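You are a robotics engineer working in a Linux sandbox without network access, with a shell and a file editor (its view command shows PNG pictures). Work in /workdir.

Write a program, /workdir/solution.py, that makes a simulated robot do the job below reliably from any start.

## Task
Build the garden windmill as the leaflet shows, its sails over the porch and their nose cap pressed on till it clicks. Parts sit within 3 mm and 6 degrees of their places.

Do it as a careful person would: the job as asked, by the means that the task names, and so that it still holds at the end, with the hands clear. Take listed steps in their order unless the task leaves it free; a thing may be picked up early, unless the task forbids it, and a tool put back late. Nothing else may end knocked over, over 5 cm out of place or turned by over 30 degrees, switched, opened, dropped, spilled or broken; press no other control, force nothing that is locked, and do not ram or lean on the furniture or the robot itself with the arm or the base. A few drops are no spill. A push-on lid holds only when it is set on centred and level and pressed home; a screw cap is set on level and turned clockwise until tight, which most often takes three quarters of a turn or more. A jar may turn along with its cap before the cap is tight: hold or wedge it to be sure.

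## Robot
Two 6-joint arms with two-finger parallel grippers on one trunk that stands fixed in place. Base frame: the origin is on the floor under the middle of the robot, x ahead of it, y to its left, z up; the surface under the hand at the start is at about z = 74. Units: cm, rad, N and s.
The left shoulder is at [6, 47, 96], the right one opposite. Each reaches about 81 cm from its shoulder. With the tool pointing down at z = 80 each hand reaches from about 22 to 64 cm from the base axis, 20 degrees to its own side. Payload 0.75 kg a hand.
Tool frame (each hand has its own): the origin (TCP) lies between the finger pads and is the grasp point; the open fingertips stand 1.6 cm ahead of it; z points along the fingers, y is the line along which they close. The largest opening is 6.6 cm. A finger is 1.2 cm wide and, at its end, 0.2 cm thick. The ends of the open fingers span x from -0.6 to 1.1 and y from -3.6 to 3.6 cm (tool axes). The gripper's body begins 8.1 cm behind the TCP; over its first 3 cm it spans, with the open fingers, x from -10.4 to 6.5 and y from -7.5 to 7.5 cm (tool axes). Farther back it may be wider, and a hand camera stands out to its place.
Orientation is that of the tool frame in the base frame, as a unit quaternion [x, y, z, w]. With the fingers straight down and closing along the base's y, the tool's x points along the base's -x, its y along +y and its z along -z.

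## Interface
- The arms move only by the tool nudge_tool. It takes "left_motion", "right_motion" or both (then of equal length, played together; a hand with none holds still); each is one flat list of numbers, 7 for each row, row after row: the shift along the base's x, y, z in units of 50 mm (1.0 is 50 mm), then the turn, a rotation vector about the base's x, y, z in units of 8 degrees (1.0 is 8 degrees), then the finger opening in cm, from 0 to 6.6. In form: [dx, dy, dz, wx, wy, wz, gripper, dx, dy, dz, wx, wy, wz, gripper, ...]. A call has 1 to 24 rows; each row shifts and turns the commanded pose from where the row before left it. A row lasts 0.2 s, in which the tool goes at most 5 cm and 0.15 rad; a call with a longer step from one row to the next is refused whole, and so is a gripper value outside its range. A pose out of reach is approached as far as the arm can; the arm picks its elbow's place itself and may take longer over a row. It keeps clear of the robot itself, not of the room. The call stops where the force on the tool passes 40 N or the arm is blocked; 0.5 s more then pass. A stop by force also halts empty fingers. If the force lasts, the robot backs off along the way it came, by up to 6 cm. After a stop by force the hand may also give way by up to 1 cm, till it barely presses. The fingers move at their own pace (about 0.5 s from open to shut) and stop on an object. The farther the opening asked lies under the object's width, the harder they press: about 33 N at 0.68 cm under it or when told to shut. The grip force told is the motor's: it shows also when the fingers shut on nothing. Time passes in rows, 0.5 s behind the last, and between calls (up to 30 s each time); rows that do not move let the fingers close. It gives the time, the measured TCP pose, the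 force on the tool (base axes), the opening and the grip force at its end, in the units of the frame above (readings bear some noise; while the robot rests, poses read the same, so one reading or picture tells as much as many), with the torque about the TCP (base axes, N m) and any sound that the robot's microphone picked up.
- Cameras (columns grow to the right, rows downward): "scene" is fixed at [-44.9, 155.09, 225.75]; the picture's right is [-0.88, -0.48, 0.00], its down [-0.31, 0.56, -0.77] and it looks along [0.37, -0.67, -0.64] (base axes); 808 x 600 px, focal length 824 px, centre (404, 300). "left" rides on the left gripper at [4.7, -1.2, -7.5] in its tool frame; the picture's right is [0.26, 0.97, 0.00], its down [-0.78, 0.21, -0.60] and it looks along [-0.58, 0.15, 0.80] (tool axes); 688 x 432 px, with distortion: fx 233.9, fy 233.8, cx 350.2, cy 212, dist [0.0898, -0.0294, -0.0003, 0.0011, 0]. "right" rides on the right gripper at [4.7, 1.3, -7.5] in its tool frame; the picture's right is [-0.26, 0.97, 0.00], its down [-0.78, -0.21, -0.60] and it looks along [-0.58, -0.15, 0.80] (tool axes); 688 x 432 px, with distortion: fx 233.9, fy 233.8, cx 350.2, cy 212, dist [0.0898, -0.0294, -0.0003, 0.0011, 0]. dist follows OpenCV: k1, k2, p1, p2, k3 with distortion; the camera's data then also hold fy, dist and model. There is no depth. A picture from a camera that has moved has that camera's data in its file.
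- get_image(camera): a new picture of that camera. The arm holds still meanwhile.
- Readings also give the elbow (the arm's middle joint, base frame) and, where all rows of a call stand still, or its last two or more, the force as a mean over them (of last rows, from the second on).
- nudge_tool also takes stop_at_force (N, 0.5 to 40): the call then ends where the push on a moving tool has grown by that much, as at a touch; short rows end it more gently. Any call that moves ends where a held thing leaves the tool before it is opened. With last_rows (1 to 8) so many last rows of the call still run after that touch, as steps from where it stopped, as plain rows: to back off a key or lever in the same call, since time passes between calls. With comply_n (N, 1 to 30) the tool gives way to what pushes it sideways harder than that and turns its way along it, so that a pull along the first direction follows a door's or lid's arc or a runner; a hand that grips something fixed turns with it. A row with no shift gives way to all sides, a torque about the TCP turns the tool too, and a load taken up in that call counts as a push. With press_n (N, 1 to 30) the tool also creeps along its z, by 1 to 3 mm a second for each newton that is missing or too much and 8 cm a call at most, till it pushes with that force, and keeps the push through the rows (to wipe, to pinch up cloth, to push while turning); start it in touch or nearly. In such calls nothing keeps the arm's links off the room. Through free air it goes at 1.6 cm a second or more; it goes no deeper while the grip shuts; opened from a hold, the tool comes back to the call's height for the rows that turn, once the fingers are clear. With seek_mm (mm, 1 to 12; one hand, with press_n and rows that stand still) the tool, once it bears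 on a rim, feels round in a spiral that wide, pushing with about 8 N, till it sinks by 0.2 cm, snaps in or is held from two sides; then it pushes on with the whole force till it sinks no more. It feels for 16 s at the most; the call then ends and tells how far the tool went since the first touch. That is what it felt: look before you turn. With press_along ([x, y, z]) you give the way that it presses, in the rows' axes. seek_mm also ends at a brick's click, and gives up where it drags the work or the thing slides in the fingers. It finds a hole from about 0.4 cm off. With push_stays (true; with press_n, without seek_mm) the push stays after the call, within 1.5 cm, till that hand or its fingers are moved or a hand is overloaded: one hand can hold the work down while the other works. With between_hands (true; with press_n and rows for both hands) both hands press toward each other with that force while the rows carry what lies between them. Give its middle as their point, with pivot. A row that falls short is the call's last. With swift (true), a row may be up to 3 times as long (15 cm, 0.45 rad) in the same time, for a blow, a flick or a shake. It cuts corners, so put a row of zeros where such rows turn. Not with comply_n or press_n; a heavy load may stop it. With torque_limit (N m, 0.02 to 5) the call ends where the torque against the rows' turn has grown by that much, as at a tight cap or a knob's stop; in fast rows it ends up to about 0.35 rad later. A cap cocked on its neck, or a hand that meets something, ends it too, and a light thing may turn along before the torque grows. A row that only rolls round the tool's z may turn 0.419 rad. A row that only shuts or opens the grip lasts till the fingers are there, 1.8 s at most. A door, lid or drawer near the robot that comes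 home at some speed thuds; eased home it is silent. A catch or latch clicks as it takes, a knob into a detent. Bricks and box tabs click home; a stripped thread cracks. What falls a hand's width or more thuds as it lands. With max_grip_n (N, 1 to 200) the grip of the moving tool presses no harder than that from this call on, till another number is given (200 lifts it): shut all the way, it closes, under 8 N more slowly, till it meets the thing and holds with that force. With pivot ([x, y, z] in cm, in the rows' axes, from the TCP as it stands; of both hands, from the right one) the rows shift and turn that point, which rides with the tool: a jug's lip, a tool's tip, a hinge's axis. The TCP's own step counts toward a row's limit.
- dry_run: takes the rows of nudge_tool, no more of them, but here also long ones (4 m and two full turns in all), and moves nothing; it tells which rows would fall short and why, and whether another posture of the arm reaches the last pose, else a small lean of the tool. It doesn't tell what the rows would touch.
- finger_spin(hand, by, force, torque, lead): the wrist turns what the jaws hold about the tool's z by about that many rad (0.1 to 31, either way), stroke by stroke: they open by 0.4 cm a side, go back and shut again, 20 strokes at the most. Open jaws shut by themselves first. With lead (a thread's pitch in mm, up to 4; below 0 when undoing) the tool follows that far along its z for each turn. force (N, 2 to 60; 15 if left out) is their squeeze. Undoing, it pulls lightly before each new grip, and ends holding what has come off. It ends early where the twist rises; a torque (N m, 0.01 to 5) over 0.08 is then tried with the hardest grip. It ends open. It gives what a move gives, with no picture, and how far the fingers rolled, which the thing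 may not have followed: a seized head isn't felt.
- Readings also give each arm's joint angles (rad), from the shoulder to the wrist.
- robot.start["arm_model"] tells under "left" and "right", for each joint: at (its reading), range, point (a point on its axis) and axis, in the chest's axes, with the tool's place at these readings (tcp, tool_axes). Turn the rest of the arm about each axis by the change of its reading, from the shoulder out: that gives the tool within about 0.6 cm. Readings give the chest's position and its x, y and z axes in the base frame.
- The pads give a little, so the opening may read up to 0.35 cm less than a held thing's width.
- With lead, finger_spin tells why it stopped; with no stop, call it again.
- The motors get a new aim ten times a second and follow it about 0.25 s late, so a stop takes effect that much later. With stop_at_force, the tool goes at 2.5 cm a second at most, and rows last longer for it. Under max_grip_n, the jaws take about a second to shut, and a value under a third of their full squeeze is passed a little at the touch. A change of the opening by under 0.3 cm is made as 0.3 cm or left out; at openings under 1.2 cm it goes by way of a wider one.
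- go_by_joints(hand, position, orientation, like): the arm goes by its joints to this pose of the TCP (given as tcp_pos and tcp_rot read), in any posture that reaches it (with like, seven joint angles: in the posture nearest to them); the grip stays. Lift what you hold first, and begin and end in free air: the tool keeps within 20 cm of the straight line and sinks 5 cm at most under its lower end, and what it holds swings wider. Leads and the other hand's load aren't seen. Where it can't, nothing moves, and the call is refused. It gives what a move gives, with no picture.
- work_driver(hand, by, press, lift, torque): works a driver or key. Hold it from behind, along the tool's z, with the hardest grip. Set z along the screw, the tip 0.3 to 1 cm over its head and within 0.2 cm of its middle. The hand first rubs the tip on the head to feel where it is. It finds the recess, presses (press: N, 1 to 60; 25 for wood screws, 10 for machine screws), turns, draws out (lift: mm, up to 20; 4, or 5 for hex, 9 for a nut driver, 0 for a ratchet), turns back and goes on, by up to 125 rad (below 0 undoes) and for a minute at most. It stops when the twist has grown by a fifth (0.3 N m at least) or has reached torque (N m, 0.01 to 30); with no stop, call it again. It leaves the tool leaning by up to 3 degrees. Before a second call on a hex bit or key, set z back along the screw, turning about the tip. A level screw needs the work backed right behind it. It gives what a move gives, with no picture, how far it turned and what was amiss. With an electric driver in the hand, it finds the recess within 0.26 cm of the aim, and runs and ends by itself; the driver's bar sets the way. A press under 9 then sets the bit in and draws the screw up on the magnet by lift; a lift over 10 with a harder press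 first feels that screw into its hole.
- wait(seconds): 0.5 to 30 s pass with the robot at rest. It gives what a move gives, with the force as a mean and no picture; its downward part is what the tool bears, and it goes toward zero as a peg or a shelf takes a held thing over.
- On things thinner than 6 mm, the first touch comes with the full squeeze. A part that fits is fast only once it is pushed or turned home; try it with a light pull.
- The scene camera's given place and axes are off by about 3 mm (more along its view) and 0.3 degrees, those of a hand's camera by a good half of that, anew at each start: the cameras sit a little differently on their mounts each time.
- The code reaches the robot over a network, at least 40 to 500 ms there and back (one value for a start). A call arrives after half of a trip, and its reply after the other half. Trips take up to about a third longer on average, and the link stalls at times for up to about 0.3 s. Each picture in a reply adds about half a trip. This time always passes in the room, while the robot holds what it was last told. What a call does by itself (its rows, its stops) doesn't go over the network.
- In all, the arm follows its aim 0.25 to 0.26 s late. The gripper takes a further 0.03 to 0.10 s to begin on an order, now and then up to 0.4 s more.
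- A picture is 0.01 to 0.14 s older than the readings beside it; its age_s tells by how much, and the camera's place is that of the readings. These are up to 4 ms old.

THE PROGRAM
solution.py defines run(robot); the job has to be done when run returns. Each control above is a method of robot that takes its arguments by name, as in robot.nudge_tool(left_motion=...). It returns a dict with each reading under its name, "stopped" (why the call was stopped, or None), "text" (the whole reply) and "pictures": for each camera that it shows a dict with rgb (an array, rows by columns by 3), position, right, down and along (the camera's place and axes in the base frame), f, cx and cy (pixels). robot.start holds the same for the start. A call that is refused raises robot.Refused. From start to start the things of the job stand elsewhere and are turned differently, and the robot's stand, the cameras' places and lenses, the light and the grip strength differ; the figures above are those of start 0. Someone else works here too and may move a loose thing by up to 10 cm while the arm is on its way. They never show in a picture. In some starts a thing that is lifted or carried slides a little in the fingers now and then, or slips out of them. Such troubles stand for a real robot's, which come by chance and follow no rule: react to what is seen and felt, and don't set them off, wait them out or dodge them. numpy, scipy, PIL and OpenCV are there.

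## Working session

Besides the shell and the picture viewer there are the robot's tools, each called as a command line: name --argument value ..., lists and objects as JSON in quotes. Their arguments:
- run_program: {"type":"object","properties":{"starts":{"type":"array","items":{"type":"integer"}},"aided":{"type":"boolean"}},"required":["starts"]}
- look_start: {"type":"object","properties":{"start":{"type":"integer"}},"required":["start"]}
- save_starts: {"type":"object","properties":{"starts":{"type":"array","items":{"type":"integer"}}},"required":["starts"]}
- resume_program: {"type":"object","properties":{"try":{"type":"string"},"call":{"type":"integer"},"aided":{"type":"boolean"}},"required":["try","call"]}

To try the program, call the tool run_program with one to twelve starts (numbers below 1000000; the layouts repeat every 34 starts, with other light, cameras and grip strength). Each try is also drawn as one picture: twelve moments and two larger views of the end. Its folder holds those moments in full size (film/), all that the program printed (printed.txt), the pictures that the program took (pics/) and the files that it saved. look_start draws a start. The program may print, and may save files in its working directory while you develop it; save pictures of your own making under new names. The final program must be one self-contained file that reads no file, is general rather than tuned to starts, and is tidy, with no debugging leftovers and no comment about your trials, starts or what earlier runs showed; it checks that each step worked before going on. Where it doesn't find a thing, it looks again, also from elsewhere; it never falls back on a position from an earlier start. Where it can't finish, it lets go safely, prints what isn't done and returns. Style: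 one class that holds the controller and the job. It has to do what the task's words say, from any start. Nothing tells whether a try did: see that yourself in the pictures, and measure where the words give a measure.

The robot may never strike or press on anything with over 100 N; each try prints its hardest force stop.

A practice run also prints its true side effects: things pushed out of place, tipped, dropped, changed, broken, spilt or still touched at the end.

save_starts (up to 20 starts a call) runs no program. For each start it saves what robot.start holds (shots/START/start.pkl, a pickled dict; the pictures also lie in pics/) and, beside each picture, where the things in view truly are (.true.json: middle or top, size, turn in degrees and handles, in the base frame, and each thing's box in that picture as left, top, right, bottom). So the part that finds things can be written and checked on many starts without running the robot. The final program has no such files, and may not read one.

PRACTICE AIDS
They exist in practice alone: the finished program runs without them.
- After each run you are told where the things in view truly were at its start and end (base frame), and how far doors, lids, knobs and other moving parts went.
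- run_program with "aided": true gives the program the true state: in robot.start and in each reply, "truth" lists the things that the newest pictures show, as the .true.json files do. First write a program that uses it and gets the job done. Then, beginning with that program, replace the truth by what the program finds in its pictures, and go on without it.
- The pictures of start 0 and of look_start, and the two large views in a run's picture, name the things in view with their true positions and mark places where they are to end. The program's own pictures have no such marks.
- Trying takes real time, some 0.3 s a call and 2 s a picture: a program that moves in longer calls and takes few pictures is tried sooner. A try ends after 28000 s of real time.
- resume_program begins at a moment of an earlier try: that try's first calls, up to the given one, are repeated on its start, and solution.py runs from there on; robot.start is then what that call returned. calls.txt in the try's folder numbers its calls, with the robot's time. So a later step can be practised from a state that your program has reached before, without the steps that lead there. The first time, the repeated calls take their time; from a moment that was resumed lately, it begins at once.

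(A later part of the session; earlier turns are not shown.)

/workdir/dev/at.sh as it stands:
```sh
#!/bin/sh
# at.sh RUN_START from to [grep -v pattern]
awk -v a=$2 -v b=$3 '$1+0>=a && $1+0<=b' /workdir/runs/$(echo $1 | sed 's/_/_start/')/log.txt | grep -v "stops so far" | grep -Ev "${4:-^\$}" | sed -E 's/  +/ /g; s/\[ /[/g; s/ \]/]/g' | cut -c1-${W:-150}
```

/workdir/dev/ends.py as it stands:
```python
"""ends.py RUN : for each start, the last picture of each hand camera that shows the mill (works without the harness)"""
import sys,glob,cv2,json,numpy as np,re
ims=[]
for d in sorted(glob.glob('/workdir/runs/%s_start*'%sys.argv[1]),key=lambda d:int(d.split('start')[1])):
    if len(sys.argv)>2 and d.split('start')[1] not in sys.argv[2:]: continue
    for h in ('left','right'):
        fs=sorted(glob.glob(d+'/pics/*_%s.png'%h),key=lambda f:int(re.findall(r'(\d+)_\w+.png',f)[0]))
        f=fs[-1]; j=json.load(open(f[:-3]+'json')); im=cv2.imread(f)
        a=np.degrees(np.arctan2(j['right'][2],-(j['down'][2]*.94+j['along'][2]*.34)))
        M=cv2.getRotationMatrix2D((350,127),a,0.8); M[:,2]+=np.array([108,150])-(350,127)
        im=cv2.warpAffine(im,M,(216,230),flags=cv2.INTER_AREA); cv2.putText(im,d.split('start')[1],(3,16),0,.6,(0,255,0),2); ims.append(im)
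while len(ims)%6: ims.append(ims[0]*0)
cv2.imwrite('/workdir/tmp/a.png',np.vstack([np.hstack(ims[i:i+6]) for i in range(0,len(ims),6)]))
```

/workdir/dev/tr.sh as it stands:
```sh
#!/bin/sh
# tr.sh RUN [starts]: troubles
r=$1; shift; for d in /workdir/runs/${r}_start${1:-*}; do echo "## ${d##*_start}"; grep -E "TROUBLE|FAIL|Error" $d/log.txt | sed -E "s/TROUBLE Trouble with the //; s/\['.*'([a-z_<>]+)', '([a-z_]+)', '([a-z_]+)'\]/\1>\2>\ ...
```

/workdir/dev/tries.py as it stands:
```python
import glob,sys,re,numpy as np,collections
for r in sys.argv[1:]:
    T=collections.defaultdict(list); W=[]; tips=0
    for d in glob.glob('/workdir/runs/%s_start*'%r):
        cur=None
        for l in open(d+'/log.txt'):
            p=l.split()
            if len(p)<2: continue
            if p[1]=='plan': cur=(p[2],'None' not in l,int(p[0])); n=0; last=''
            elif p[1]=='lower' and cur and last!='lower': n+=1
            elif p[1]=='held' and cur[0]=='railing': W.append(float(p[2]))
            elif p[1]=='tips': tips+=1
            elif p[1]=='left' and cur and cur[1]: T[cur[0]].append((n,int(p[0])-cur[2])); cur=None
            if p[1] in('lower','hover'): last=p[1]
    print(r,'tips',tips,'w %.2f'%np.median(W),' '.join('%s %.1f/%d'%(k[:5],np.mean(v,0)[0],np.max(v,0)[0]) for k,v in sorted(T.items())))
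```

run_program --starts '[157,158,159,160,161,162,163,164,165,166,167,168]'

```text
start 157: the program ran to its end; ended at 1872 s after 1207 calls; force stops 0; side effects: none; picture: runs/051_start157/film.png
truly, at the start (base frame, cm): windmill foot middle [55.3, -6.5, 77.6], turned -94.0 degrees; porch middle [44.6, 5.9, 75.9], turned 40.0 degrees; stage deck middle [59.7, 19.9, 75.6], turned -148.0 degrees; white railing middle [26.6, 13.4, 76.6], turned -92.0 degrees; white railing middle [26.3, 6.4, 76.6], turned -92.0 degrees; white railing middle [30.0, 13.3, 76.6], turned -92.0 degrees; white railing middle [29.7, 6.3, 76.6], turned -92.0 degrees; white railing middle [33.4, 13.1, 76.6], turned -92.0 degrees; white railing middle [33.1, 6.1, 76.6], turned -92.0 degrees; white railing middle [36.8, 13.0, 76.6], turned -92.0 degrees; white railing middle [36.5, 6.0, 76.6], turned -92.0 degrees; large thatched storey middle [55.8, 38.1, 76.9], turned -74.0 degrees; medium thatched storey middle [33.1, 26.3, 76.8], turned -83.0 degrees; small thatched storey middle [36.3, 43.0, 76.7], turned 66.0 degrees; green cap floor middle [30.5, -25.0, 75.3], turned 111.0 degrees; windshaft middle [38.2, -39.9, 80.0], turned -80.0 degrees
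truly, at the end (base frame, cm): windmill foot middle [31.1, -7.5, 77.6], turned 0.0 degrees; stage deck middle [31.1, -7.5, 81.4], turned 179.0 degrees; white railing middle [30.9, -15.2, 82.2], turned -1.0 degrees; white railing middle [36.5, -13.0, 82.2], turned -136.0 degrees; white railing middle [38.9, -7.6, 82.2], turned 89.0 degrees; white railing middle [36.7, -2.1, 82.2], turned -46.0 degrees; white railing middle [31.3, 0.3, 82.2], turned 179.0 degrees; white railing middle [25.8, -1.9, 82.2], turned 44.0 degrees; white railing middle [23.5, -7.3, 82.2], turned 89.0 degrees; white railing middle [25.6, -12.8, 82.2], turned 134.0 degrees; large thatched storey middle [31.2, -7.4, 84.5], turned -91.0 degrees; medium thatched storey middle [31.2, -7.5, 88.8], turned 89.0 degrees; small thatched storey middle [31.2, -7.5, 92.9], turned 179.0 degrees; green cap floor middle [31.2, -7.4, 95.5], turned -1.0 degrees; cap roof middle [31.2, -7.5, 98.0], turned -1.0 degrees; cream sail pair middle [31.2, -12.7, 96.8], turned 0.0 degrees
The windmill is built and its nose cap has clicked.

start 158: the program ran to its end; ended at 1593 s after 1254 calls; force stops 0; side effects: none; picture: runs/051_start158/film.png
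truly, at the start (base frame, cm): windmill foot middle [60.6, -8.5, 77.6], turned -81.0 degrees; porch middle [43.2, -16.2, 75.9], turned -154.0 degrees; stage deck middle [70.5, 13.2, 75.6], turned -104.0 degrees; white railing middle [39.1, 17.0, 76.6], turned -102.0 degrees; white railing middle [37.6, 10.2, 76.6], turned -102.0 degrees; white railing middle [42.4, 16.3, 76.6], turned -102.0 degrees; white railing middle [40.9, 9.4, 76.6], turned -102.0 degrees; white railing middle [45.7, 15.5, 76.6], turned -102.0 degrees; white railing middle [44.2, 8.7, 76.6], turned -102.0 degrees; white railing middle [49.0, 14.8, 76.6], turned -102.0 degrees; white railing middle [47.5, 8.0, 76.6], turned -102.0 degrees; large thatched storey middle [75.5, 28.5, 76.9], turned 154.0 degrees; medium thatched storey middle [61.0, 34.1, 76.8], turned -172.0 degrees; small thatched storey middle [45.8, 26.5, 76.7], turned 51.0 degrees; green cap floor middle [33.8, -17.2, 75.3], turned 168.0 degrees; windshaft middle [31.2, -46.4, 80.0], turned -107.0 degrees
truly, at the end (base frame, cm): windmill foot middle [38.5, -6.5, 77.6], turned -2.0 degrees; stage deck middle [38.4, -6.5, 81.4], turned 178.0 degrees; white railing middle [38.2, -14.2, 82.2], turned 178.0 degrees; white railing middle [43.7, -12.2, 82.2], turned -137.0 degrees; white railing middle [46.2, -6.8, 82.2], turned -92.0 degrees; white railing middle [44.1, -1.3, 82.2], turned -47.0 degrees; white railing middle [38.7, 1.2, 82.2], turned -2.0 degrees; white railing middle [33.2, -0.8, 82.2], turned -137.0 degrees; white railing middle [30.8, -6.2, 82.2], turned -92.0 degrees; large thatched storey middle [38.5, -6.5, 84.5], turned 88.0 degrees; medium thatched storey middle [38.5, -6.5, 88.8], turned 178.0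 degrees; small thatched storey middle [38.5, -6.5, 92.9], turned -92.0 degrees; green cap floor middle [38.6, -6.4, 95.5], turned -2.0 degrees; cap roof middle [38.5, -6.5, 98.0], turned -3.0 degrees; cream sail pair middle [38.4, -11.7, 96.8], turned 178.0 degrees; red sail pair middle [38.3, -12.9, 96.8], turned -85.0 degrees
The windmill is built and its nose cap has clicked.

start 159: the program ran to its end; ended at 1299 s after 1156 calls; force stops 0; side effects: none; picture: runs/051_start159/film.png
truly, at the start (base frame, cm): windmill foot middle [41.7, -1.7, 77.6], turned 160.0 degrees; porch middle [21.8, -25.7, 75.9], turned 11.0 degrees; stage deck middle [47.5, 23.6, 75.6], turned -90.0 degrees; white railing middle [24.4, 21.8, 76.6], turned -79.0 degrees; white railing middle [25.7, 14.9, 76.6], turned -79.0 degrees; white railing middle [27.8, 22.4, 76.6], turned -79.0 degrees; white railing middle [29.1, 15.5, 76.6], turned -79.0 degrees; white railing middle [31.1, 23.0, 76.6], turned -79.0 degrees; white railing middle [32.4, 16.1, 76.6], turned -79.0 degrees; white railing middle [34.5, 23.7, 76.6], turned -79.0 degrees; white railing middle [35.8, 16.8, 76.6], turned -79.0 degrees; large thatched storey middle [49.6, 46.0, 76.9], turned 27.0 degrees; medium thatched storey middle [32.8, 48.8, 76.8], turned 14.0 degrees; small thatched storey middle [27.7, 34.3, 76.7], turned 7.0 degrees; green cap floor middle [29.8, -17.1, 75.3], turned -82.0 degrees; windshaft middle [30.5, -39.9, 80.0], turned -77.0 degrees
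truly, at the end (base frame, cm): windmill foot middle [32.9, -0.7, 77.6], turned 1.0 degrees; porch middle [33.1, -6.4, 77.3], turned 1.0 degrees; stage deck middle [32.9, -0.7, 81.4], turned -89.0 degrees; white railing middle [27.6, -6.2, 82.2], turned 137.0 degrees; white railing middle [25.2, -0.8, 82.2], turned -89.0 degrees; white railing middle [27.3, 4.7, 82.2], turned 46.0 degrees; white railing middle [32.7, 7.0, 82.2], turned -179.0 degrees; white railing middle [38.2, 4.9, 82.2], turned -44.0 degrees; white railing middle [40.6, -0.6, 82.2], turned 91.0 degrees; white railing middle [38.4, -6.0, 82.2], turned 46.0 degrees; white railing middle [33.0, -8.3, 82.2], turned 1.0 degrees; large thatched storey middle [32.9, -0.6, 84.5], turned -179.0 degrees; medium thatched storey middle [32.9, -0.6, 88.8], turned -179.0 degrees; small thatched storey middle [32.9, -0.7, 92.9], turned -179.0 degrees; green cap floor middle [32.9, -0.6, 95.5], turned 1.0 degrees; cap roof middle [33.0, -0.7, 98.0], turned 1.0 degrees
The windmill is built and its nose cap has clicked.

start 160: the program ran to its end; ended at 1487 s after 1204 calls; force stops 0; side effects: none; picture: runs/051_start160/film.png
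truly, at the start (base frame, cm): windmill foot middle [61.5, -12.1, 77.6], turned 106.0 degrees; porch middle [38.8, -15.5, 75.9], turned -87.0 degrees; stage deck middle [57.4, 6.7, 75.6], turned 13.0 degrees; white railing middle [28.1, 1.0, 76.6], turned -84.0 degrees; white railing middle [28.8, -5.9, 76.6], turned -84.0 degrees; white railing middle [31.4, 1.4, 76.6], turned -84.0 degrees; white railing middle [32.2, -5.5, 76.6], turned -84.0 degrees; white railing middle [34.8, 1.8, 76.6], turned -84.0 degrees; white railing middle [35.6, -5.2, 76.6], turned -84.0 degrees; white railing middle [38.2, 2.2, 76.6], turned -84.0 degrees; white railing middle [39.0, -4.8, 76.6], turned -84.0 degrees; large thatched storey middle [60.0, 28.4, 76.9], turned -71.0 degrees; medium thatched storey middle [38.3, 24.9, 76.8], turned -148.0 degrees; small thatched storey middle [36.3, 13.4, 76.7], turned 94.0 degrees; green cap floor middle [48.6, -16.9, 75.3], turned 26.0 degrees; windshaft middle [45.5, -59.5, 80.0], turned -97.0 degrees
truly, at the end (base frame, cm): windmill foot middle [36.2, -18.8, 77.6], turned 0.0 degrees; stage deck middle [36.3, -18.8, 81.4], turned 90.0 degrees; white railing middle [36.3, -26.5, 82.2], turned 1.0 degrees; white railing middle [41.7, -24.2, 82.2], turned -134.0 degrees; white railing middle [44.0, -18.7, 82.2], turned -90.0 degrees; white railing middle [41.6, -13.3, 82.2], turned 135.0 degrees; white railing middle [36.3, -11.1, 82.2], turned -179.0 degrees; white railing middle [30.8, -13.4, 82.2], turned 45.0 degrees; white railing middle [28.6, -18.9, 82.2], turned 90.0 degrees; white railing middle [30.8, -24.2, 82.2], turned -45.0 degrees; large thatched storey middle [36.3, -18.8, 84.5], turned -180.0 degrees; medium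 thatched storey middle [36.3, -18.7, 88.8], turned 90.0 degrees; small thatched storey middle [36.3, -18.8, 92.9], turned 90.0 degrees; green cap floor middle [36.2, -18.7, 95.5], turned 0.0 degrees; cap roof middle [36.2, -18.8, 98.0], turned 0.0 degrees; cream sail pair middle [36.2, -24.0, 96.8], turned -2.0 degrees
The windmill is built and its nose cap has clicked.

start 161: the program ran to its end; ended at 1800 s after 1163 calls; force stops 0; side effects: none; picture: runs/051_start161/film.png
truly, at the start (base frame, cm): windmill foot middle [43.3, -5.7, 77.6], turned -90.0 degrees; porch middle [60.4, -5.6, 75.9], turned 91.0 degrees; stage deck middle [53.7, 22.4, 75.6], turned -72.0 degrees; white railing middle [29.9, 16.4, 76.6], turned -87.0 degrees; white railing middle [30.2, 9.4, 76.6], turned -87.0 degrees; white railing middle [33.3, 16.6, 76.6], turned -87.0 degrees; white railing middle [33.6, 9.6, 76.6], turned -87.0 degrees; white railing middle [36.7, 16.7, 76.6], turned -87.0 degrees; white railing middle [37.0, 9.7, 76.6], turned -87.0 degrees; white railing middle [40.1, 16.9, 76.6], turned -87.0 degrees; white railing middle [40.4, 9.9, 76.6], turned -87.0 degrees; large thatched storey middle [56.6, 42.6, 76.9], turned 102.0 degrees; medium thatched storey middle [44.6, 40.5, 76.8], turned 3.0 degrees; small thatched storey middle [30.1, 28.9, 76.7], turned -141.0 degrees; green cap floor middle [59.6, -44.2, 75.3], turned 22.0 degrees; windshaft middle [50.3, -42.8, 80.0], turned -80.0 degrees
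truly, at the end (base frame, cm): windmill foot middle [38.6, -6.5, 77.6], turned 16.0 degrees; stage deck middle [38.6, -6.5, 81.4], turned -163.0 degrees; white railing middle [35.0, -13.3, 82.2], turned 152.0 degrees; white railing middle [31.2, -8.7, 82.2], turned 107.0 degrees; white railing middle [31.8, -2.8, 82.2], turned 62.0 degrees; white railing middle [36.4, 0.9, 82.2], turned -163.0 degrees; white railing middle [42.3, 0.3, 82.2], turned 152.0 degrees; white railing middle [46.0, -4.3, 82.2], turned -73.0 degrees; white railing middle [45.4, -10.2, 82.2], turned 62.0 degrees; white railing middle [40.8, -13.9, 82.2], turned -163.0 degrees; large thatched storey middle [38.6, -6.5, 84.5], turned 107.0 degrees; medium thatched storey middle [38.6, -6.5, 88.8], turned -163.0 degrees; small thatched storey middle [38.7, -6.5, 92.9], turned 106.0 degrees; green cap floor middle [38.6, -6.4, 95.5], turned 15.0 degrees; cap roof middle [38.7, -6.4, 98.0], turned 15.0 degrees; cream sail pair middle [40.1, -11.5, 96.8], turned 15.0 degrees
The windmill is built and its nose cap has clicked.

start 162: the program ran to its end; ended at 1300 s after 1076 calls; force stops 0; side effects: none; picture: runs/051_start162/film.png
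truly, at the start (base frame, cm): windmill foot middle [55.1, 1.9, 77.6], turned -81.0 degrees; porch middle [38.5, -1.2, 75.9], turned -132.0 degrees; stage deck middle [57.5, 24.0, 75.6], turned 8.0 degrees; white railing middle [29.5, 17.9, 76.6], turned -65.0 degrees; white railing middle [32.4, 11.5, 76.6], turned -65.0 degrees; white railing middle [32.6, 19.3, 76.6], turned -65.0 degrees; white railing middle [35.5, 13.0, 76.6], turned -65.0 degrees; white railing middle [35.6, 20.7, 76.6], turned -65.0 degrees; white railing middle [38.6, 14.4, 76.6], turned -65.0 degrees; white railing middle [38.7, 22.2, 76.6], turned -65.0 degrees; white railing middle [41.7, 15.8, 76.6], turned -65.0 degrees; large thatched storey middle [55.7, 50.4, 76.9], turned -42.0 degrees; medium thatched storey middle [39.8, 35.7, 76.8], turned -71.0 degrees; small thatched storey middle [35.4, 51.0, 76.7], turned -146.0 degrees; green cap floor middle [40.1, -17.8, 75.3], turned 92.0 degrees; windshaft middle [42.5, -29.1, 80.0], turned -63.0 degrees
truly, at the end (base frame, cm): windmill foot middle [36.6, -0.3, 77.6], turned 21.0 degrees; stage deck middle [36.6, -0.3, 81.4], turned -69.0 degrees; white railing middle [33.5, -7.3, 82.2], turned 157.0 degrees; white railing middle [29.4, -3.1, 82.2], turned -68.0 degrees; white railing middle [29.5, 2.8, 82.2], turned 66.0 degrees; white railing middle [33.8, 6.9, 82.2], turned -159.0 degrees; white railing middle [39.7, 6.8, 82.2], turned -23.0 degrees; white railing middle [43.8, 2.5, 82.2], turned -68.0 degrees; white railing middle [43.6, -3.4, 82.2], turned 66.0 degrees; white railing middle [39.4, -7.5, 82.2], turned -158.0 degrees; large thatched storey middle [36.6, -0.3, 84.5], turned -68.0 degrees; medium thatched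 storey middle [36.5, -0.3, 88.8], turned 112.0 degrees; small thatched storey middle [36.5, -0.3, 92.9], turned 22.0 degrees; green cap floor middle [36.5, -0.2, 95.5], turned 22.0 degrees; cap roof middle [36.6, -0.2, 98.0], turned 21.0 degrees; cream sail pair middle [38.5, -5.1, 96.8], turned -159.0 degrees
The windmill is built and its nose cap has clicked.

start 163: the program ran to its end; ended at 1312 s after 1114 calls; force stops 0; side effects: none; picture: runs/051_start163/film.png
truly, at the start (base frame, cm): windmill foot middle [55.1, -3.9, 77.6], turned 118.0 degrees; porch middle [41.7, -5.3, 75.9], turned 34.0 degrees; stage deck middle [57.3, 19.8, 75.6], turned -93.0 degrees; white railing middle [29.4, 19.0, 76.6], turned -77.0 degrees; white railing middle [31.0, 12.2, 76.6], turned -77.0 degrees; white railing middle [32.7, 19.8, 76.6], turned -77.0 degrees; white railing middle [34.3, 13.0, 76.6], turned -77.0 degrees; white railing middle [36.0, 20.6, 76.6], turned -77.0 degrees; white railing middle [37.6, 13.8, 76.6], turned -77.0 degrees; white railing middle [39.3, 21.4, 76.6], turned -77.0 degrees; white railing middle [40.9, 14.6, 76.6], turned -77.0 degrees; large thatched storey middle [68.5, 38.6, 76.9], turned 133.0 degrees; medium thatched storey middle [49.9, 41.9, 76.8], turned -29.0 degrees; small thatched storey middle [33.0, 34.6, 76.7], turned 26.0 degrees; green cap floor middle [35.5, -19.5, 75.3], turned -24.0 degrees; windshaft middle [40.7, -42.5, 80.0], turned -88.0 degrees
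truly, at the end (base frame, cm): windmill foot middle [36.6, -0.9, 77.6], turned 1.0 degrees; stage deck middle [36.6, -0.9, 81.4], turned -178.0 degrees; white railing middle [31.3, -6.5, 82.2], turned 137.0 degrees; white railing middle [28.9, -1.2, 82.2], turned -89.0 degrees; white railing middle [30.9, 4.4, 82.2], turned 47.0 degrees; white railing middle [36.3, 6.8, 82.2], turned -179.0 degrees; white railing middle [41.8, 4.7, 82.2], turned 137.0 degrees; white railing middle [44.2, -0.7, 82.2], turned 92.0 degrees; white railing middle [42.1, -6.2, 82.2], turned -133.0 degrees; white railing middle [36.7, -8.6, 82.2], turned 2.0 degrees; large thatched storey middle [36.5, -0.9, 84.5], turned -179.0 degrees; medium thatched storey middle [36.6, -0.9, 88.8], turned 1.0 degrees; small thatched storey middle [36.6, -0.9, 92.9], turned -179.0 degrees; green cap floor middle [36.6, -0.8, 95.5], turned 1.0 degrees; cap roof middle [36.6, -0.9, 98.0], turned 1.0 degrees; cream sail pair middle [36.7, -6.1, 96.8], turned 2.0 degrees
The windmill is built and its nose cap has clicked.

start 164: the program ran to its end; ended at 1155 s after 1024 calls; force stops 0; side effects: none; picture: runs/051_start164/film.png
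truly, at the start (base frame, cm): windmill foot middle [36.1, -10.9, 77.6], turned 1.0 degrees; porch middle [41.2, 0.7, 75.9], turned -57.0 degrees; stage deck middle [52.7, 9.7, 75.6], turned -88.0 degrees; white railing middle [26.5, 17.4, 76.6], turned -88.0 degrees; white railing middle [26.7, 10.4, 76.6], turned -88.0 degrees; white railing middle [29.9, 17.5, 76.6], turned -88.0 degrees; white railing middle [30.1, 10.5, 76.6], turned -88.0 degrees; white railing middle [33.3, 17.6, 76.6], turned -88.0 degrees; white railing middle [33.5, 10.6, 76.6], turned -88.0 degrees; white railing middle [36.7, 17.7, 76.6], turned -88.0 degrees; white railing middle [36.9, 10.7, 76.6], turned -88.0 degrees; large thatched storey middle [58.7, 26.8, 76.9], turned -157.0 degrees; medium thatched storey middle [42.7, 31.0, 76.8], turned -57.0 degrees; small thatched storey middle [29.7, 28.4, 76.7], turned -113.0 degrees; green cap floor middle [33.5, -24.2, 75.3], turned -88.0 degrees; windshaft middle [34.6, -45.7, 80.0], turned -107.0 degrees
truly, at the end (base frame, cm): windmill foot middle [33.4, -7.0, 77.6], turned 39.0 degrees; stage deck middle [33.4, -7.0, 81.4], turned -141.0 degrees; white railing middle [32.7, -14.6, 82.2], turned 174.0 degrees; white railing middle [27.4, -11.9, 82.2], turned 129.0 degrees; white railing middle [25.8, -6.1, 82.2], turned 84.0 degrees; white railing middle [28.5, -1.0, 82.2], turned 39.0 degrees; white railing middle [34.1, 0.7, 82.2], turned 174.0 degrees; white railing middle [39.4, -2.1, 82.2], turned -51.0 degrees; white railing middle [41.0, -7.8, 82.2], turned 84.0 degrees; white railing middle [38.3, -13.0, 82.2], turned 39.0 degrees; large thatched storey middle [33.4, -7.0, 84.5], turned -141.0 degrees; medium thatched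 storey middle [33.4, -6.9, 88.8], turned 40.0 degrees; small thatched storey middle [33.4, -7.0, 92.9], turned 129.0 degrees; green cap floor middle [33.4, -6.9, 95.5], turned 39.0 degrees; cap roof middle [33.4, -7.0, 98.0], turned 39.0 degrees; cream sail pair middle [36.7, -11.0, 96.8], turned 38.0 degrees
The windmill is built and its nose cap has clicked.

start 165: the program ran to its end; ended at 1509 s after 1113 calls; force stops 0; side effects: none; picture: runs/051_start165/film.png
truly, at the start (base frame, cm): windmill foot middle [54.4, -13.9, 77.6], turned -162.0 degrees; porch middle [31.1, -9.4, 75.9], turned 159.0 degrees; stage deck middle [60.1, 8.2, 75.6], turned -166.0 degrees; white railing middle [36.6, 11.6, 76.6], turned -101.0 degrees; white railing middle [35.2, 4.8, 76.6], turned -101.0 degrees; white railing middle [39.9, 11.0, 76.6], turned -101.0 degrees; white railing middle [38.6, 4.1, 76.6], turned -101.0 degrees; white railing middle [43.3, 10.3, 76.6], turned -101.0 degrees; white railing middle [41.9, 3.5, 76.6], turned -101.0 degrees; white railing middle [46.6, 9.7, 76.6], turned -101.0 degrees; white railing middle [45.2, 2.8, 76.6], turned -101.0 degrees; large thatched storey middle [68.3, 26.8, 76.9], turned 78.0 degrees; medium thatched storey middle [55.8, 25.7, 76.8], turned -158.0 degrees; small thatched storey middle [33.4, 25.7, 76.7], turned -104.0 degrees; green cap floor middle [38.2, -18.0, 75.3], turned -86.0 degrees; windshaft middle [37.9, -55.6, 80.0], turned -121.0 degrees
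truly, at the end (base frame, cm): windmill foot middle [36.8, -13.0, 77.6], turned -119.0 degrees; stage deck middle [36.9, -13.0, 81.4], turned -117.0 degrees; white railing middle [34.5, -5.7, 82.2], turned -162.0 degrees; white railing middle [40.3, -6.2, 82.2], turned 153.0 degrees; white railing middle [44.2, -10.6, 82.2], turned -73.0 degrees; white railing middle [43.7, -16.6, 82.2], turned -117.0 degrees; white railing middle [39.2, -20.3, 82.2], turned -163.0 degrees; white railing middle [33.3, -19.9, 82.2], turned -27.0 degrees; white railing middle [29.5, -15.4, 82.2], turned -72.0 degrees; white railing middle [30.0, -9.5, 82.2], turned -117.0 degrees; large thatched storey middle [36.9, -13.0, 84.5], turned 62.0 degrees; medium thatched storey middle [36.9, -13.0, 88.8], turned -118.0 degrees; small thatched storey middle [36.8, -13.0, 92.9], turned -28.0 degrees; green cap floor middle [36.9, -13.1, 95.5], turned -118.0 degrees; cap roof middle [36.8, -13.1, 98.0], turned -118.0 degrees; cream sail pair middle [32.2, -10.5, 96.8], turned -119.0 degrees
The windmill is built and its nose cap has clicked.

start 166: the program ran to its end; ended at 1429 s after 1199 calls; force stops 0; side effects: none; picture: runs/051_start166/film.png
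truly, at the start (base frame, cm): windmill foot middle [46.6, -9.2, 77.6], turned -103.0 degrees; porch middle [47.7, -24.6, 75.9], turned -41.0 degrees; stage deck middle [58.7, 11.6, 75.6], turned -109.0 degrees; white railing middle [35.0, 16.5, 76.6], turned -100.0 degrees; white railing middle [33.8, 9.6, 76.6], turned -100.0 degrees; white railing middle [38.4, 15.9, 76.6], turned -100.0 degrees; white railing middle [37.1, 9.0, 76.6], turned -100.0 degrees; white railing middle [41.7, 15.3, 76.6], turned -100.0 degrees; white railing middle [40.5, 8.4, 76.6], turned -100.0 degrees; white railing middle [45.1, 14.7, 76.6], turned -100.0 degrees; white railing middle [43.8, 7.8, 76.6], turned -100.0 degrees; large thatched storey middle [71.5, 31.3, 76.9], turned 83.0 degrees; medium thatched storey middle [45.8, 35.2, 76.8], turned 75.0 degrees; small thatched storey middle [39.3, 26.0, 76.7], turned -87.0 degrees; green cap floor middle [26.0, -12.4, 75.3], turned -102.0 degrees; windshaft middle [38.9, -55.4, 80.0], turned -105.0 degrees
truly, at the end (base frame, cm): windmill foot middle [33.5, -7.1, 77.6], turned -1.0 degrees; stage deck middle [33.5, -7.1, 81.4], turned 179.0 degrees; white railing middle [28.0, -12.4, 82.2], turned 134.0 degrees; white railing middle [25.8, -6.9, 82.2], turned 89.0 degrees; white railing middle [28.1, -1.5, 82.2], turned 44.0 degrees; white railing middle [33.7, 0.7, 82.2], turned -1.0 degrees; white railing middle [39.0, -1.7, 82.2], turned -46.0 degrees; white railing middle [41.2, -7.3, 82.2], turned -91.0 degrees; white railing middle [38.8, -12.7, 82.2], turned -136.0 degrees; white railing middle [33.3, -14.7, 82.2], turned -1.0 degrees; large thatched storey middle [33.5, -7.0, 84.5], turned -1.0 degrees; medium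 thatched storey middle [33.6, -7.0, 88.8], turned -91.0 degrees; small thatched storey middle [33.5, -7.0, 92.9], turned 89.0 degrees; green cap floor middle [33.5, -7.0, 95.5], turned -1.0 degrees; cap roof middle [33.4, -7.0, 98.0], turned -1.0 degrees; cream sail pair middle [33.4, -12.2, 96.8], turned 179.0 degrees
The windmill is built and its nose cap has clicked.

start 167: the program ran to its end; ended at 1502 s after 1185 calls; force stops 0; side effects: none; picture: runs/051_start167/film.png
truly, at the start (base frame, cm): windmill foot middle [52.1, -9.1, 77.6], turned -179.0 degrees; porch middle [38.9, -1.3, 75.9], turned -177.0 degrees; stage deck middle [58.2, 16.0, 75.6], turned 109.0 degrees; white railing middle [32.3, 20.0, 76.6], turned -80.0 degrees; white railing middle [33.6, 13.1, 76.6], turned -80.0 degrees; white railing middle [35.6, 20.6, 76.6], turned -80.0 degrees; white railing middle [36.9, 13.8, 76.6], turned -80.0 degrees; white railing middle [39.0, 21.3, 76.6], turned -80.0 degrees; white railing middle [40.2, 14.4, 76.6], turned -80.0 degrees; white railing middle [42.3, 21.9, 76.6], turned -80.0 degrees; white railing middle [43.6, 15.0, 76.6], turned -80.0 degrees; large thatched storey middle [61.3, 36.6, 76.9], turned -25.0 degrees; medium thatched storey middle [44.6, 39.9, 76.8], turned -39.0 degrees; small thatched storey middle [31.7, 36.6, 76.7], turned 41.0 degrees; green cap floor middle [31.0, -20.3, 75.3], turned -111.0 degrees; windshaft middle [34.3, -40.9, 80.0], turned -74.0 degrees
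truly, at the end (base frame, cm): windmill foot middle [36.7, -0.7, 77.6], turned 22.0 degrees; stage deck middle [36.7, -0.7, 81.4], turned 113.0 degrees; white railing middle [33.8, -7.8, 82.2], turned 158.0 degrees; white railing middle [29.6, -3.6, 82.2], turned -67.0 degrees; white railing middle [29.6, 2.3, 82.2], turned 68.0 degrees; white railing middle [33.8, 6.5, 82.2], turned -157.0 degrees; white railing middle [39.6, 6.5, 82.2], turned -22.0 degrees; white railing middle [43.8, 2.3, 82.2], turned -67.0 degrees; large thatched storey middle [36.8, -0.6, 84.5], turned -68.0 degrees; medium thatched storey middle [36.8, -0.7, 88.8], turned 22.0 degrees; small thatched storey middle [36.8, -0.7, 92.9], turned 112.0 degrees; green cap floor middle [36.8, -0.6, 95.5], turned 22.0 degrees; cap roof middle [36.8, -0.7, 98.0], turned 21.0 degrees; cream sail pair middle [38.8, -5.5, 96.8], turned 22.0 degrees; red sail pair middle [39.2, -6.6, 96.8], turned -68.0 degrees; red finial middle [36.8, -0.8, 100.9], turned 3.0 degrees
The windmill is built and its nose cap has clicked.

start 168: the program ran to its end; ended at 1429 s after 1123 calls; force stops 0; side effects: none; picture: runs/051_start168/film.png
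truly, at the start (base frame, cm): windmill foot middle [50.9, 4.9, 77.6], turned 106.0 degrees; porch middle [36.0, -1.6, 75.9], turned -109.0 degrees; stage deck middle [50.1, 23.4, 75.6], turned -82.0 degrees; white railing middle [23.8, 24.8, 76.6], turned -82.0 degrees; white railing middle [24.8, 17.8, 76.6], turned -82.0 degrees; white railing middle [27.2, 25.3, 76.6], turned -82.0 degrees; white railing middle [28.2, 18.3, 76.6], turned -82.0 degrees; white railing middle [30.5, 25.7, 76.6], turned -82.0 degrees; white railing middle [31.5, 18.8, 76.6], turned -82.0 degrees; white railing middle [33.9, 26.2, 76.6], turned -82.0 degrees; white railing middle [34.9, 19.3, 76.6], turned -82.0 degrees; large thatched storey middle [48.4, 44.7, 76.9], turned 17.0 degrees; medium thatched storey middle [32.1, 49.2, 76.8], turned 2.0 degrees; small thatched storey middle [27.8, 34.3, 76.7], turned -90.0 degrees; green cap floor middle [35.7, -11.4, 75.3], turned -164.0 degrees; windshaft middle [43.2, -41.1, 80.0], turned -106.0 degrees
truly, at the end (base frame, cm): windmill foot middle [33.7, 2.5, 77.6], turned 20.0 degrees; stage deck middle [33.7, 2.6, 81.4], turned -70.0 degrees; white railing middle [30.5, -4.5, 82.2], turned 155.0 degrees; white railing middle [26.5, 0.0, 82.2], turned -70.0 degrees; white railing middle [26.7, 5.8, 82.2], turned -115.0 degrees; white railing middle [31.0, 9.8, 82.2], turned 20.0 degrees; white railing middle [36.9, 9.6, 82.2], turned -25.0 degrees; white railing middle [40.9, 5.2, 82.2], turned -70.0 degrees; white railing middle [40.7, -0.7, 82.2], turned 65.0 degrees; white railing middle [36.3, -4.7, 82.2], turned 20.0 degrees; large thatched storey middle [33.7, 2.6, 84.5], turned -160.0 degrees; medium thatched storey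 middle [33.7, 2.6, 88.8], turned -160.0 degrees; small thatched storey middle [33.8, 2.6, 92.9], turned 110.0 degrees; green cap floor middle [33.7, 2.6, 95.5], turned 20.0 degrees; cap roof middle [33.8, 2.6, 98.0], turned 20.0 degrees; cream sail pair middle [35.5, -2.3, 96.8], turned -160.0 degrees
The windmill is built and its nose cap has clicked.
```

```bash
cd /workdir && dev/tr.sh 051; grep -h " unseen " runs/051_*/log.txt | cut -d' ' -f3- | sort | uniq -c; python dev/ends.py 051; python dev/tries.py 051 | tail -20
```

```text
## 157
## 158
1076 nose: no hand can take the nose to its place. ['advance'] 1076 1076
## 159
875 roof: the roof is not where it was. carry>take>reach_for
## 160
314 deck: the move was cut short (stopped in row 9 (left hand): the held thing left the tool; the commanded pose is now the measured one). drive>drive>check_move
790 floor: the move was cut short (stopped in row 5 (right hand): the held thing left the tool; the commanded pose is now the measured one). drive>drive>check_move
## 161
822 cream: the move was cut short (stopped in row 7 (right hand): the held thing left the tool; the commanded pose is now the measured one). drive>drive>check_move
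## 162
## 163
## 164
## 165
950 nose: the nose is not where it was. carry>take>reach_for
## 166
## 167
## 168
56 foot: the floor is not where it was. carry>take>reach_for
      3 ['finial']
      1 ['nose', 'finial']
      1 ['nose']
      1 ['roof', 'finial']
      6 []
051 tips 0 w 0.38 cream 1.0/1 deck 1.3/4 finia 1.0/1 floor 1.0/1 large 1.0/1 mediu 1.0/1 nose 1.1/2 porch 1.0/1 raili 1.1/3 red 1.0/1 roof 1.1/2 shaft 1.4/3 small 1.0/1
```

View /workdir/tmp/a.png

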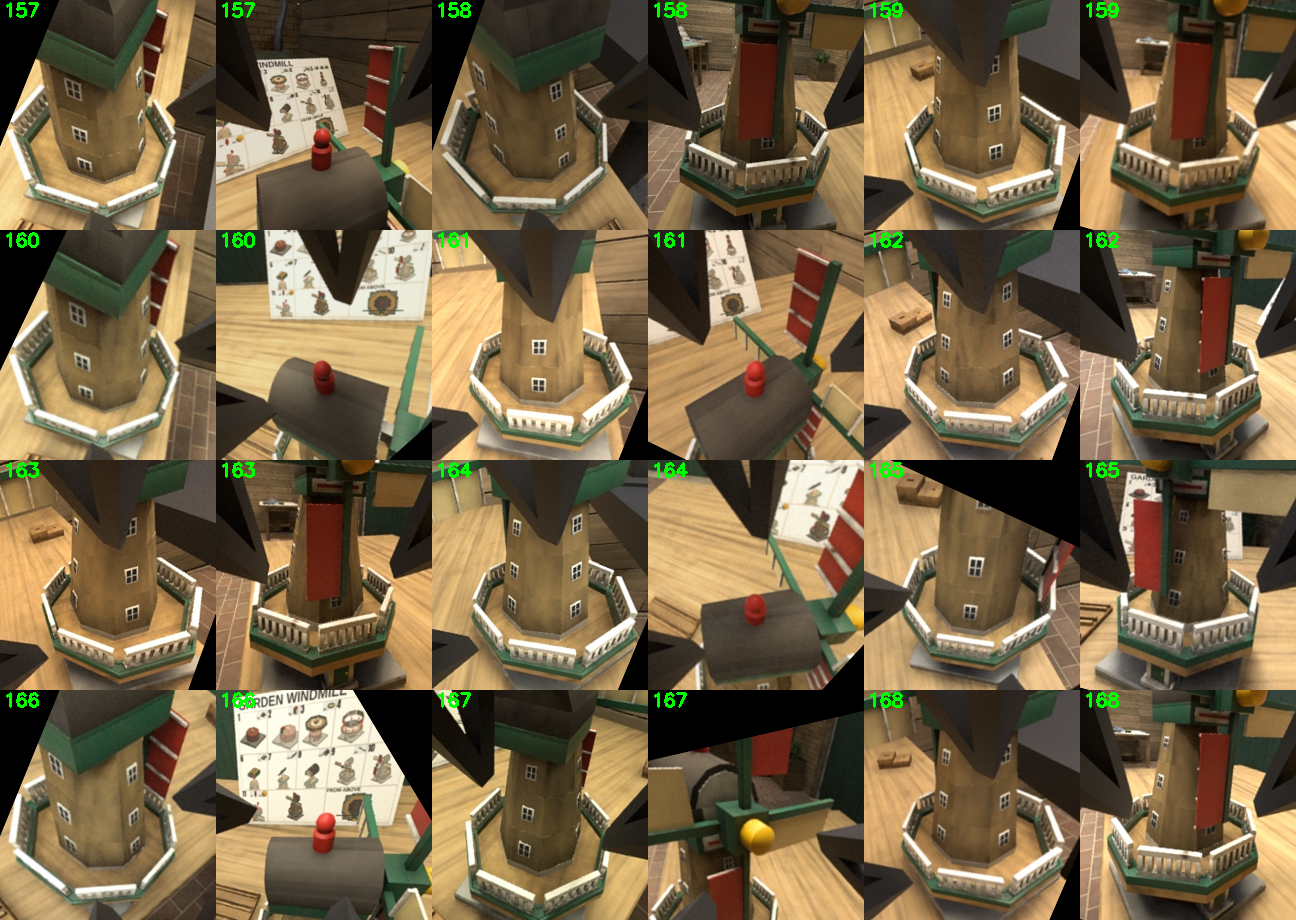

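```bash
cd /workdir && W=170 dev/at.sh 051_158 1074 1260 "look|hover|lower|press" | head -50; cat dev/lib.py
```

```text
1076 left red True [-0.03 -0.01 0.02 0. -0. -0.]
1076 ===== nose cpu 165
1076 TROUBLE Trouble with the nose: no hand can take the nose to its place. ['advance']
1076 ===== nose cpu 172
1076 TROUBLE Trouble with the nose: no hand can take the nose to its place. ['advance']
1076 ===== nose cpu 180
1076 TROUBLE Trouble with the nose: no hand can take the nose to its place. ['advance']
1076 ===== nose cpu 190
1076 plan nose to None skew 0.00 left 6.79 2.00 -0.77
1084 at grip [-0.04 0.28 -0.12 -0.01 0.01 0.01]
1086 at grip [0.01 -0.13 -0.02 -0. -0. 0.]
1089 held 1.88 [-0.02 -0.01 0. 0. 0. -0.]
1091 upset nose 0.30 [-0.08 0.12 -0.16 -0.01 -0.01 -0.] 18.47
1105 left nose True [-0.08 -0.12 -0.04 -0.01 -0. -0.]
1105 ===== nose cpu 193
1105 plan nose to None skew -0.21 right 2.88 2.00 0.64
1112 at grip [-0.04 -0.04 0.02 -0. -0. -0.01]
1116 held 1.96 [0. -0.08 0.14 -0.07 0.17 0.23]
1129 left nose True [-0. 0.03 -0.06 0.02 0.02 -0.01]
1129 ===== nose cpu 195
1129 plan nose to shaft skew 0.00 right 0.63 2.00 -0.00
1136 at grip [-0.03 -0.02 0.06 -0. -0. 0.01]
1139 held 1.92 [-0.02 -0.02 -0.06 0. 0.01 0.]
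1171 at grip [-0.07 0.07 0.15 -0.01 -0.01 -0.]
1184 NOTE heard: snap
1197 left nose True [-0.01 -0.01 -0.02 0. -0.01 0.]
1197 ===== finial cpu 200
1197 plan finial to roof skew 0.00 right 0.18 1.40 0.34
1204 at grip [-0.1 0.01 -0.01 -0. -0. -0.]
1207 held 1.24 [0.09 -0.01 -0.03 0. -0. 0.]
1223 left finial True [-0.02 0.04 -0.01 0.02 0. 0.]
1232 at grip [0.09 -0.03 -0.04 0. 0.01 0.]
1236 lean [-0. 0.19 20.2] [0.09 -5.92 2.57] 1.35
1240 lean [0.06 0.1 20.2] [0.09 -5.93 2.57] -0.40
1244 lean [0.03 0.05 20.21] [0.12 -5.93 2.56] -0.55
1253 unseen []
1254 NOTE The windmill is built and its nose cap has clicked. []
1254 ===== end cpu 207
import os
os.environ.setdefault('OPENBLAS_NUM_THREADS','1')
import glob,pickle,time,sys,json
exec(compile(''.join(open(f).read() for f in sorted(glob.glob(os.environ.get('SRC','/workdir/src')+'/*.py'))),'/workdir/tmp/all.py','exec'))
open('/workdir/tmp/all.py','w').write(''.join(open(f).read() for f in sorted(glob.glob(os.environ.get('SRC','/workdir/src')+'/*.py'))))
np.set_printoptions(precision=2,suppress=True,linewidth=200)
def sdir(s): return glob.glob(f'/workdir/runs/01[567]_start{s}')[0]
def sheet(ims,cols,size,name='/workdir/tmp/a.png'):
    out=[]
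    for im in ims:
        s=min(size[0]/im.shape[1],size[1]/im.shape[0]); im=cv2.resize(im,None,fx=s,fy=s,interpolation=cv2.INTER_AREA)
        out.append(cv2.copyMakeBorder(im,0,max(0,size[1]-im.shape[0]),0,max(0,size[0]-im.shape[1]),0)[:size[1],:size[0]])
    while len(out)%cols: out.append(np.zeros_like(out[0]))
    cv2.imwrite(name,np.vstack([np.hstack(out[i:i+cols]) for i in range(0,len(out),cols)]))
def draw(rgb,pts,box=None,scale=2,label=''):
    """pts: list of (pixels, weights)"""
    if box is None: box=np.array([0,0,rgb.shape[1],rgb.shape[0]])
    box=np.array(box)
    im=cv2.resize(rgb[box[1]:box[3],box[0]:box[2],::-1],None,fx=scale,fy=scale,interpolation=cv2.INTER_CUBIC)
    for uv,w in pts:
        for i,p in enumerate((uv-box[:2]+.5)*scale-.5):
            cv2.circle(im,tuple(int(round(v*16)) for v in p),16,(255,255,0) if w is None or w[i]>0.25 else (255,0,255),-1,cv2.LINE_AA,4)
    cv2.putText(im,label,(4,18),0,.6,(0,255,0),2)
    return im
TRUE={'windmill foot':'foot','porch':'porch','stage deck':'deck','white railing':'railing','large thatched storey':'large','medium thatched storey':'medium','small thatched storey':'small','green cap floor':'floor','windshaft':'shaft','cap roof':'roof','cream sail pair':'cream','red sail pair':'red','red finial':'finial','yellow nose cap':'nose','nose cap':'nose'}
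class Fake:
    def __init__(s,n):
        s.start=pickle.load(open(f'/workdir/shots/{n}/start.pkl','rb')); s.k={'left':0,'right':0}; s.n=n; s.truth={}
    def get_image(s,camera):
        r=pickle.load(open(f'{sdir(s.n)}/{camera}{s.k[camera]}.pkl','rb')); s.k[camera]+=1
        for t in r['truth']:
            s.truth[TRUE.get(t['name'],t['name'])]=upright(*t['centre'][:2],t['foot_top_z'][0],t['yaw']*DEG)
            if t['name'] not in TRUE: s.other=t
        return r
def overlay(w,v,scale=2,box=None,label='',names=None):
    pts=[]; v.pose=w.camera(v.hand,v.joints)
    for n in names or w.parts:
        e=visible_edges(v,w.scene_of(v,n))
        if len(e.pixels)>3: pts.append((e.pixels,edge_strength(v,e,1).max(1)))
    return draw(v.rgb,pts,box,scale,label)
def state(run,call=None):
    d='/workdir/runs/'+run.replace('_','_start'); f=d+'/state%04d.pkl'%call if call else sorted(glob.glob(d+'/state*.pkl'))[-1]
    w=Windmill.__new__(Windmill); n,d=pickle.load(open(f,'rb')); vars(w).update(d)
    w.failures = getattr(w, 'failures', [])
    for a in w.arms.values(): a.push = np.resize(a.push, 6)
    for n, p in w.parts.items():
        if hasattr(p, 'seated'): p.seat = 'SEATS' if p.seated else 'HOLDERS' if p.on in FIXTURES else None; del p.seated
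        p.model, p.seat = MODELS[n], p.seat and (SEATS[p.seat[1]] if isinstance(p.seat, tuple) else globals()[p.seat][n])
    return w
def why(w,st,show=10):
    names=[next((n for n,m in MODELS.items() if m.bulk is o[0]),'?') for o in st.obstacles]
    for i in np.argsort(st.table.ravel())[:show]:
        h,k,g=np.unravel_index(i,st.table.shape); G=st.thing.grips[g]; hand=HANDS[h]
        if np.isinf(st.table[h,k,g]): break
        Q=w.joints_for(hand,drawn_back(st.tools[k,g],st.out,np.array([0,.4,1])[:,None]*STAND_OFF))
        c={n:w.clearance(hand,Q,hand_balls(G.opening),o,True).min() for n,o in [('-',[]),('self',[(st.thing.bulk,st.poses[k])])]+[(n,[o]) for n,o in zip(names,st.obstacles)]}
        n=min(c,key=c.get); print(hand,k,'w',G.width,'tilt',round(np.arcsin(G.pose[Z,X])/DEG),'cost %.2f'%st.table[h,k,g],n,round(c[n],2),Q[0])
def saved(f):
    """a view and a stand-in belief from a saved look"""
    if '/' not in f: r,c=f.rsplit('_',1); f='/workdir/runs/%s/v%04d.pkl'%(r.replace('_','_start'),int(c))
    d=pickle.load(open(f,'rb')); rgb=np.ascontiguousarray(cv2.imread(f[:-3]+'jpg')[...,::-1])
    v=Bag(rgb=rgb,f=d['f'],centre=d['centre'],pose=d['pose'],light=d['light'],hand=d['hand'],free=cv2.imdecode(d['free'],0),arm=d['arm'],parts=d['parts'],q={n:q for n,_,q in d['pts']},
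          tone=tones(cv2.GaussianBlur(rgb.astype(np.float32),(0,0),0.6)),plain=cv2.GaussianBlur(plain_tones(rgb),(0,0),0.6))
    v.whole=cv2.erode((rgb.max(2)>0).astype(np.uint8),np.ones((9,9)),borderValue=0)
    v.jaws=[(JAW,inv(v.arm.mount)@np.diag([1,s,1,1])@move(y=v.arm.width/2)) for s in (1,-1)]
    v.wood=likeness(v,v.tone,np.array(PAINTS['table']),np.float32(1))
    w=Windmill.__new__(Windmill); w.parts={n:Bag(model=MODELS[n],pose=p,hand=None) for n,p in d['parts'].items()}; w.random=np.random.default_rng(0)
    return w,v
def grips(w,st):
  for k in range(min(len(st.poses),4)):
    print(k,place_of(st.poses[k]),*[[(G.width,round(np.arcsin(G.pose[Z,X])/DEG)) for g,G in enumerate(st.thing.grips) if np.isfinite(st.table[h,k,g]) and w.has_room(st,h,k,g)][:12] for h in (0,1)])
def st0(run):
    d='/workdir/runs/'+run.replace('_','_start'); f=sorted(glob.glob(d+'/state*.pkl'))[0]
    w=Windmill.__new__(Windmill); n,d=pickle.load(open(f,'rb')); vars(w).update(d)
    for n, p in w.parts.items(): p.model, p.seat = MODELS[n], p.seat and (SEATS[p.seat[1]] if isinstance(p.seat, tuple) else globals()[p.seat][n])
    return w
def topmap(w,scale=5,label=''):
    im=np.full((int(80*scale),int(150*scale),3),255,np.uint8)
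    px=lambda p:np.c_[(75-p[:,1])*scale,(92-p[:,0])*scale].astype(np.int32)
    cv2.polylines(im,[px(apply(w.table,np.array([(1,1,0),(1,-1,0),(-1,-1,0),(-1,1,0)])*TABLE_HALF))],True,(0,0,0))
    cv2.line(im,(0,int((92-17.8)*scale)),(im.shape[1],int((92-17.8)*scale)),(255,0,0))
    for n in sorted(w.parts,key=lambda n:w.pose_of(n)[2,3]):
        for c,_ in MODELS[n].bulk.shapes:
            h=cv2.convexHull(px(apply(w.pose_of(n),c))); cv2.fillConvexPoly(im,h,[min(255,v)*.9 for v in PAINTS[MODELS[n].key][::-1]]); cv2.polylines(im,[h],True,(0,0,0))
    cv2.putText(im,label,(4,18),0,.6,(0,0,255),2)
    return im
def rawpic(run,call):
    d='/workdir/runs/'+run.replace('_','_start'); jp=sorted(glob.glob(d+'/v*.jpg')); js=[f for f in sorted(glob.glob(d+'/pics/*.json'),key=lambda f:int(f.split('/')[-1].split('_')[0])) if 'true' not in f and not f.split('/')[-1].startswith('000')]
    f=js[jp.index(d+'/v%04d.jpg'%call)]; p=json.load(open(f)); p['rgb']=cv2.imread(f[:-4]+'png')[...,::-1].copy(); return f.split('_')[-1][:-5],p
def feed(w,run,call):
    hand,p=rawpic(run,call); w.robot=Bag(get_image=lambda camera:dict(pictures={hand:p})); return hand
def resume(run,call):
    """belief as after the look at this call (means only)"""
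    d='/workdir/runs/'+run.replace('_','_start'); w=state(run,max(int(f[-8:-4]) for f in glob.glob(d+'/state*') if int(f[-8:-4])<=call))
    for f in sorted(glob.glob(d+'/v*.pkl')):
        if call-30<int(f[-8:-4])<=call:
            v=pickle.load(open(f,'rb'))
            for n,p in v['parts'].items(): w.parts[n].pose=p
            for k in ('base','offsets','mount','sway','joints','width'): setattr(w.arms[v['hand']],k,getattr(v['arm'],k))
    return w
```

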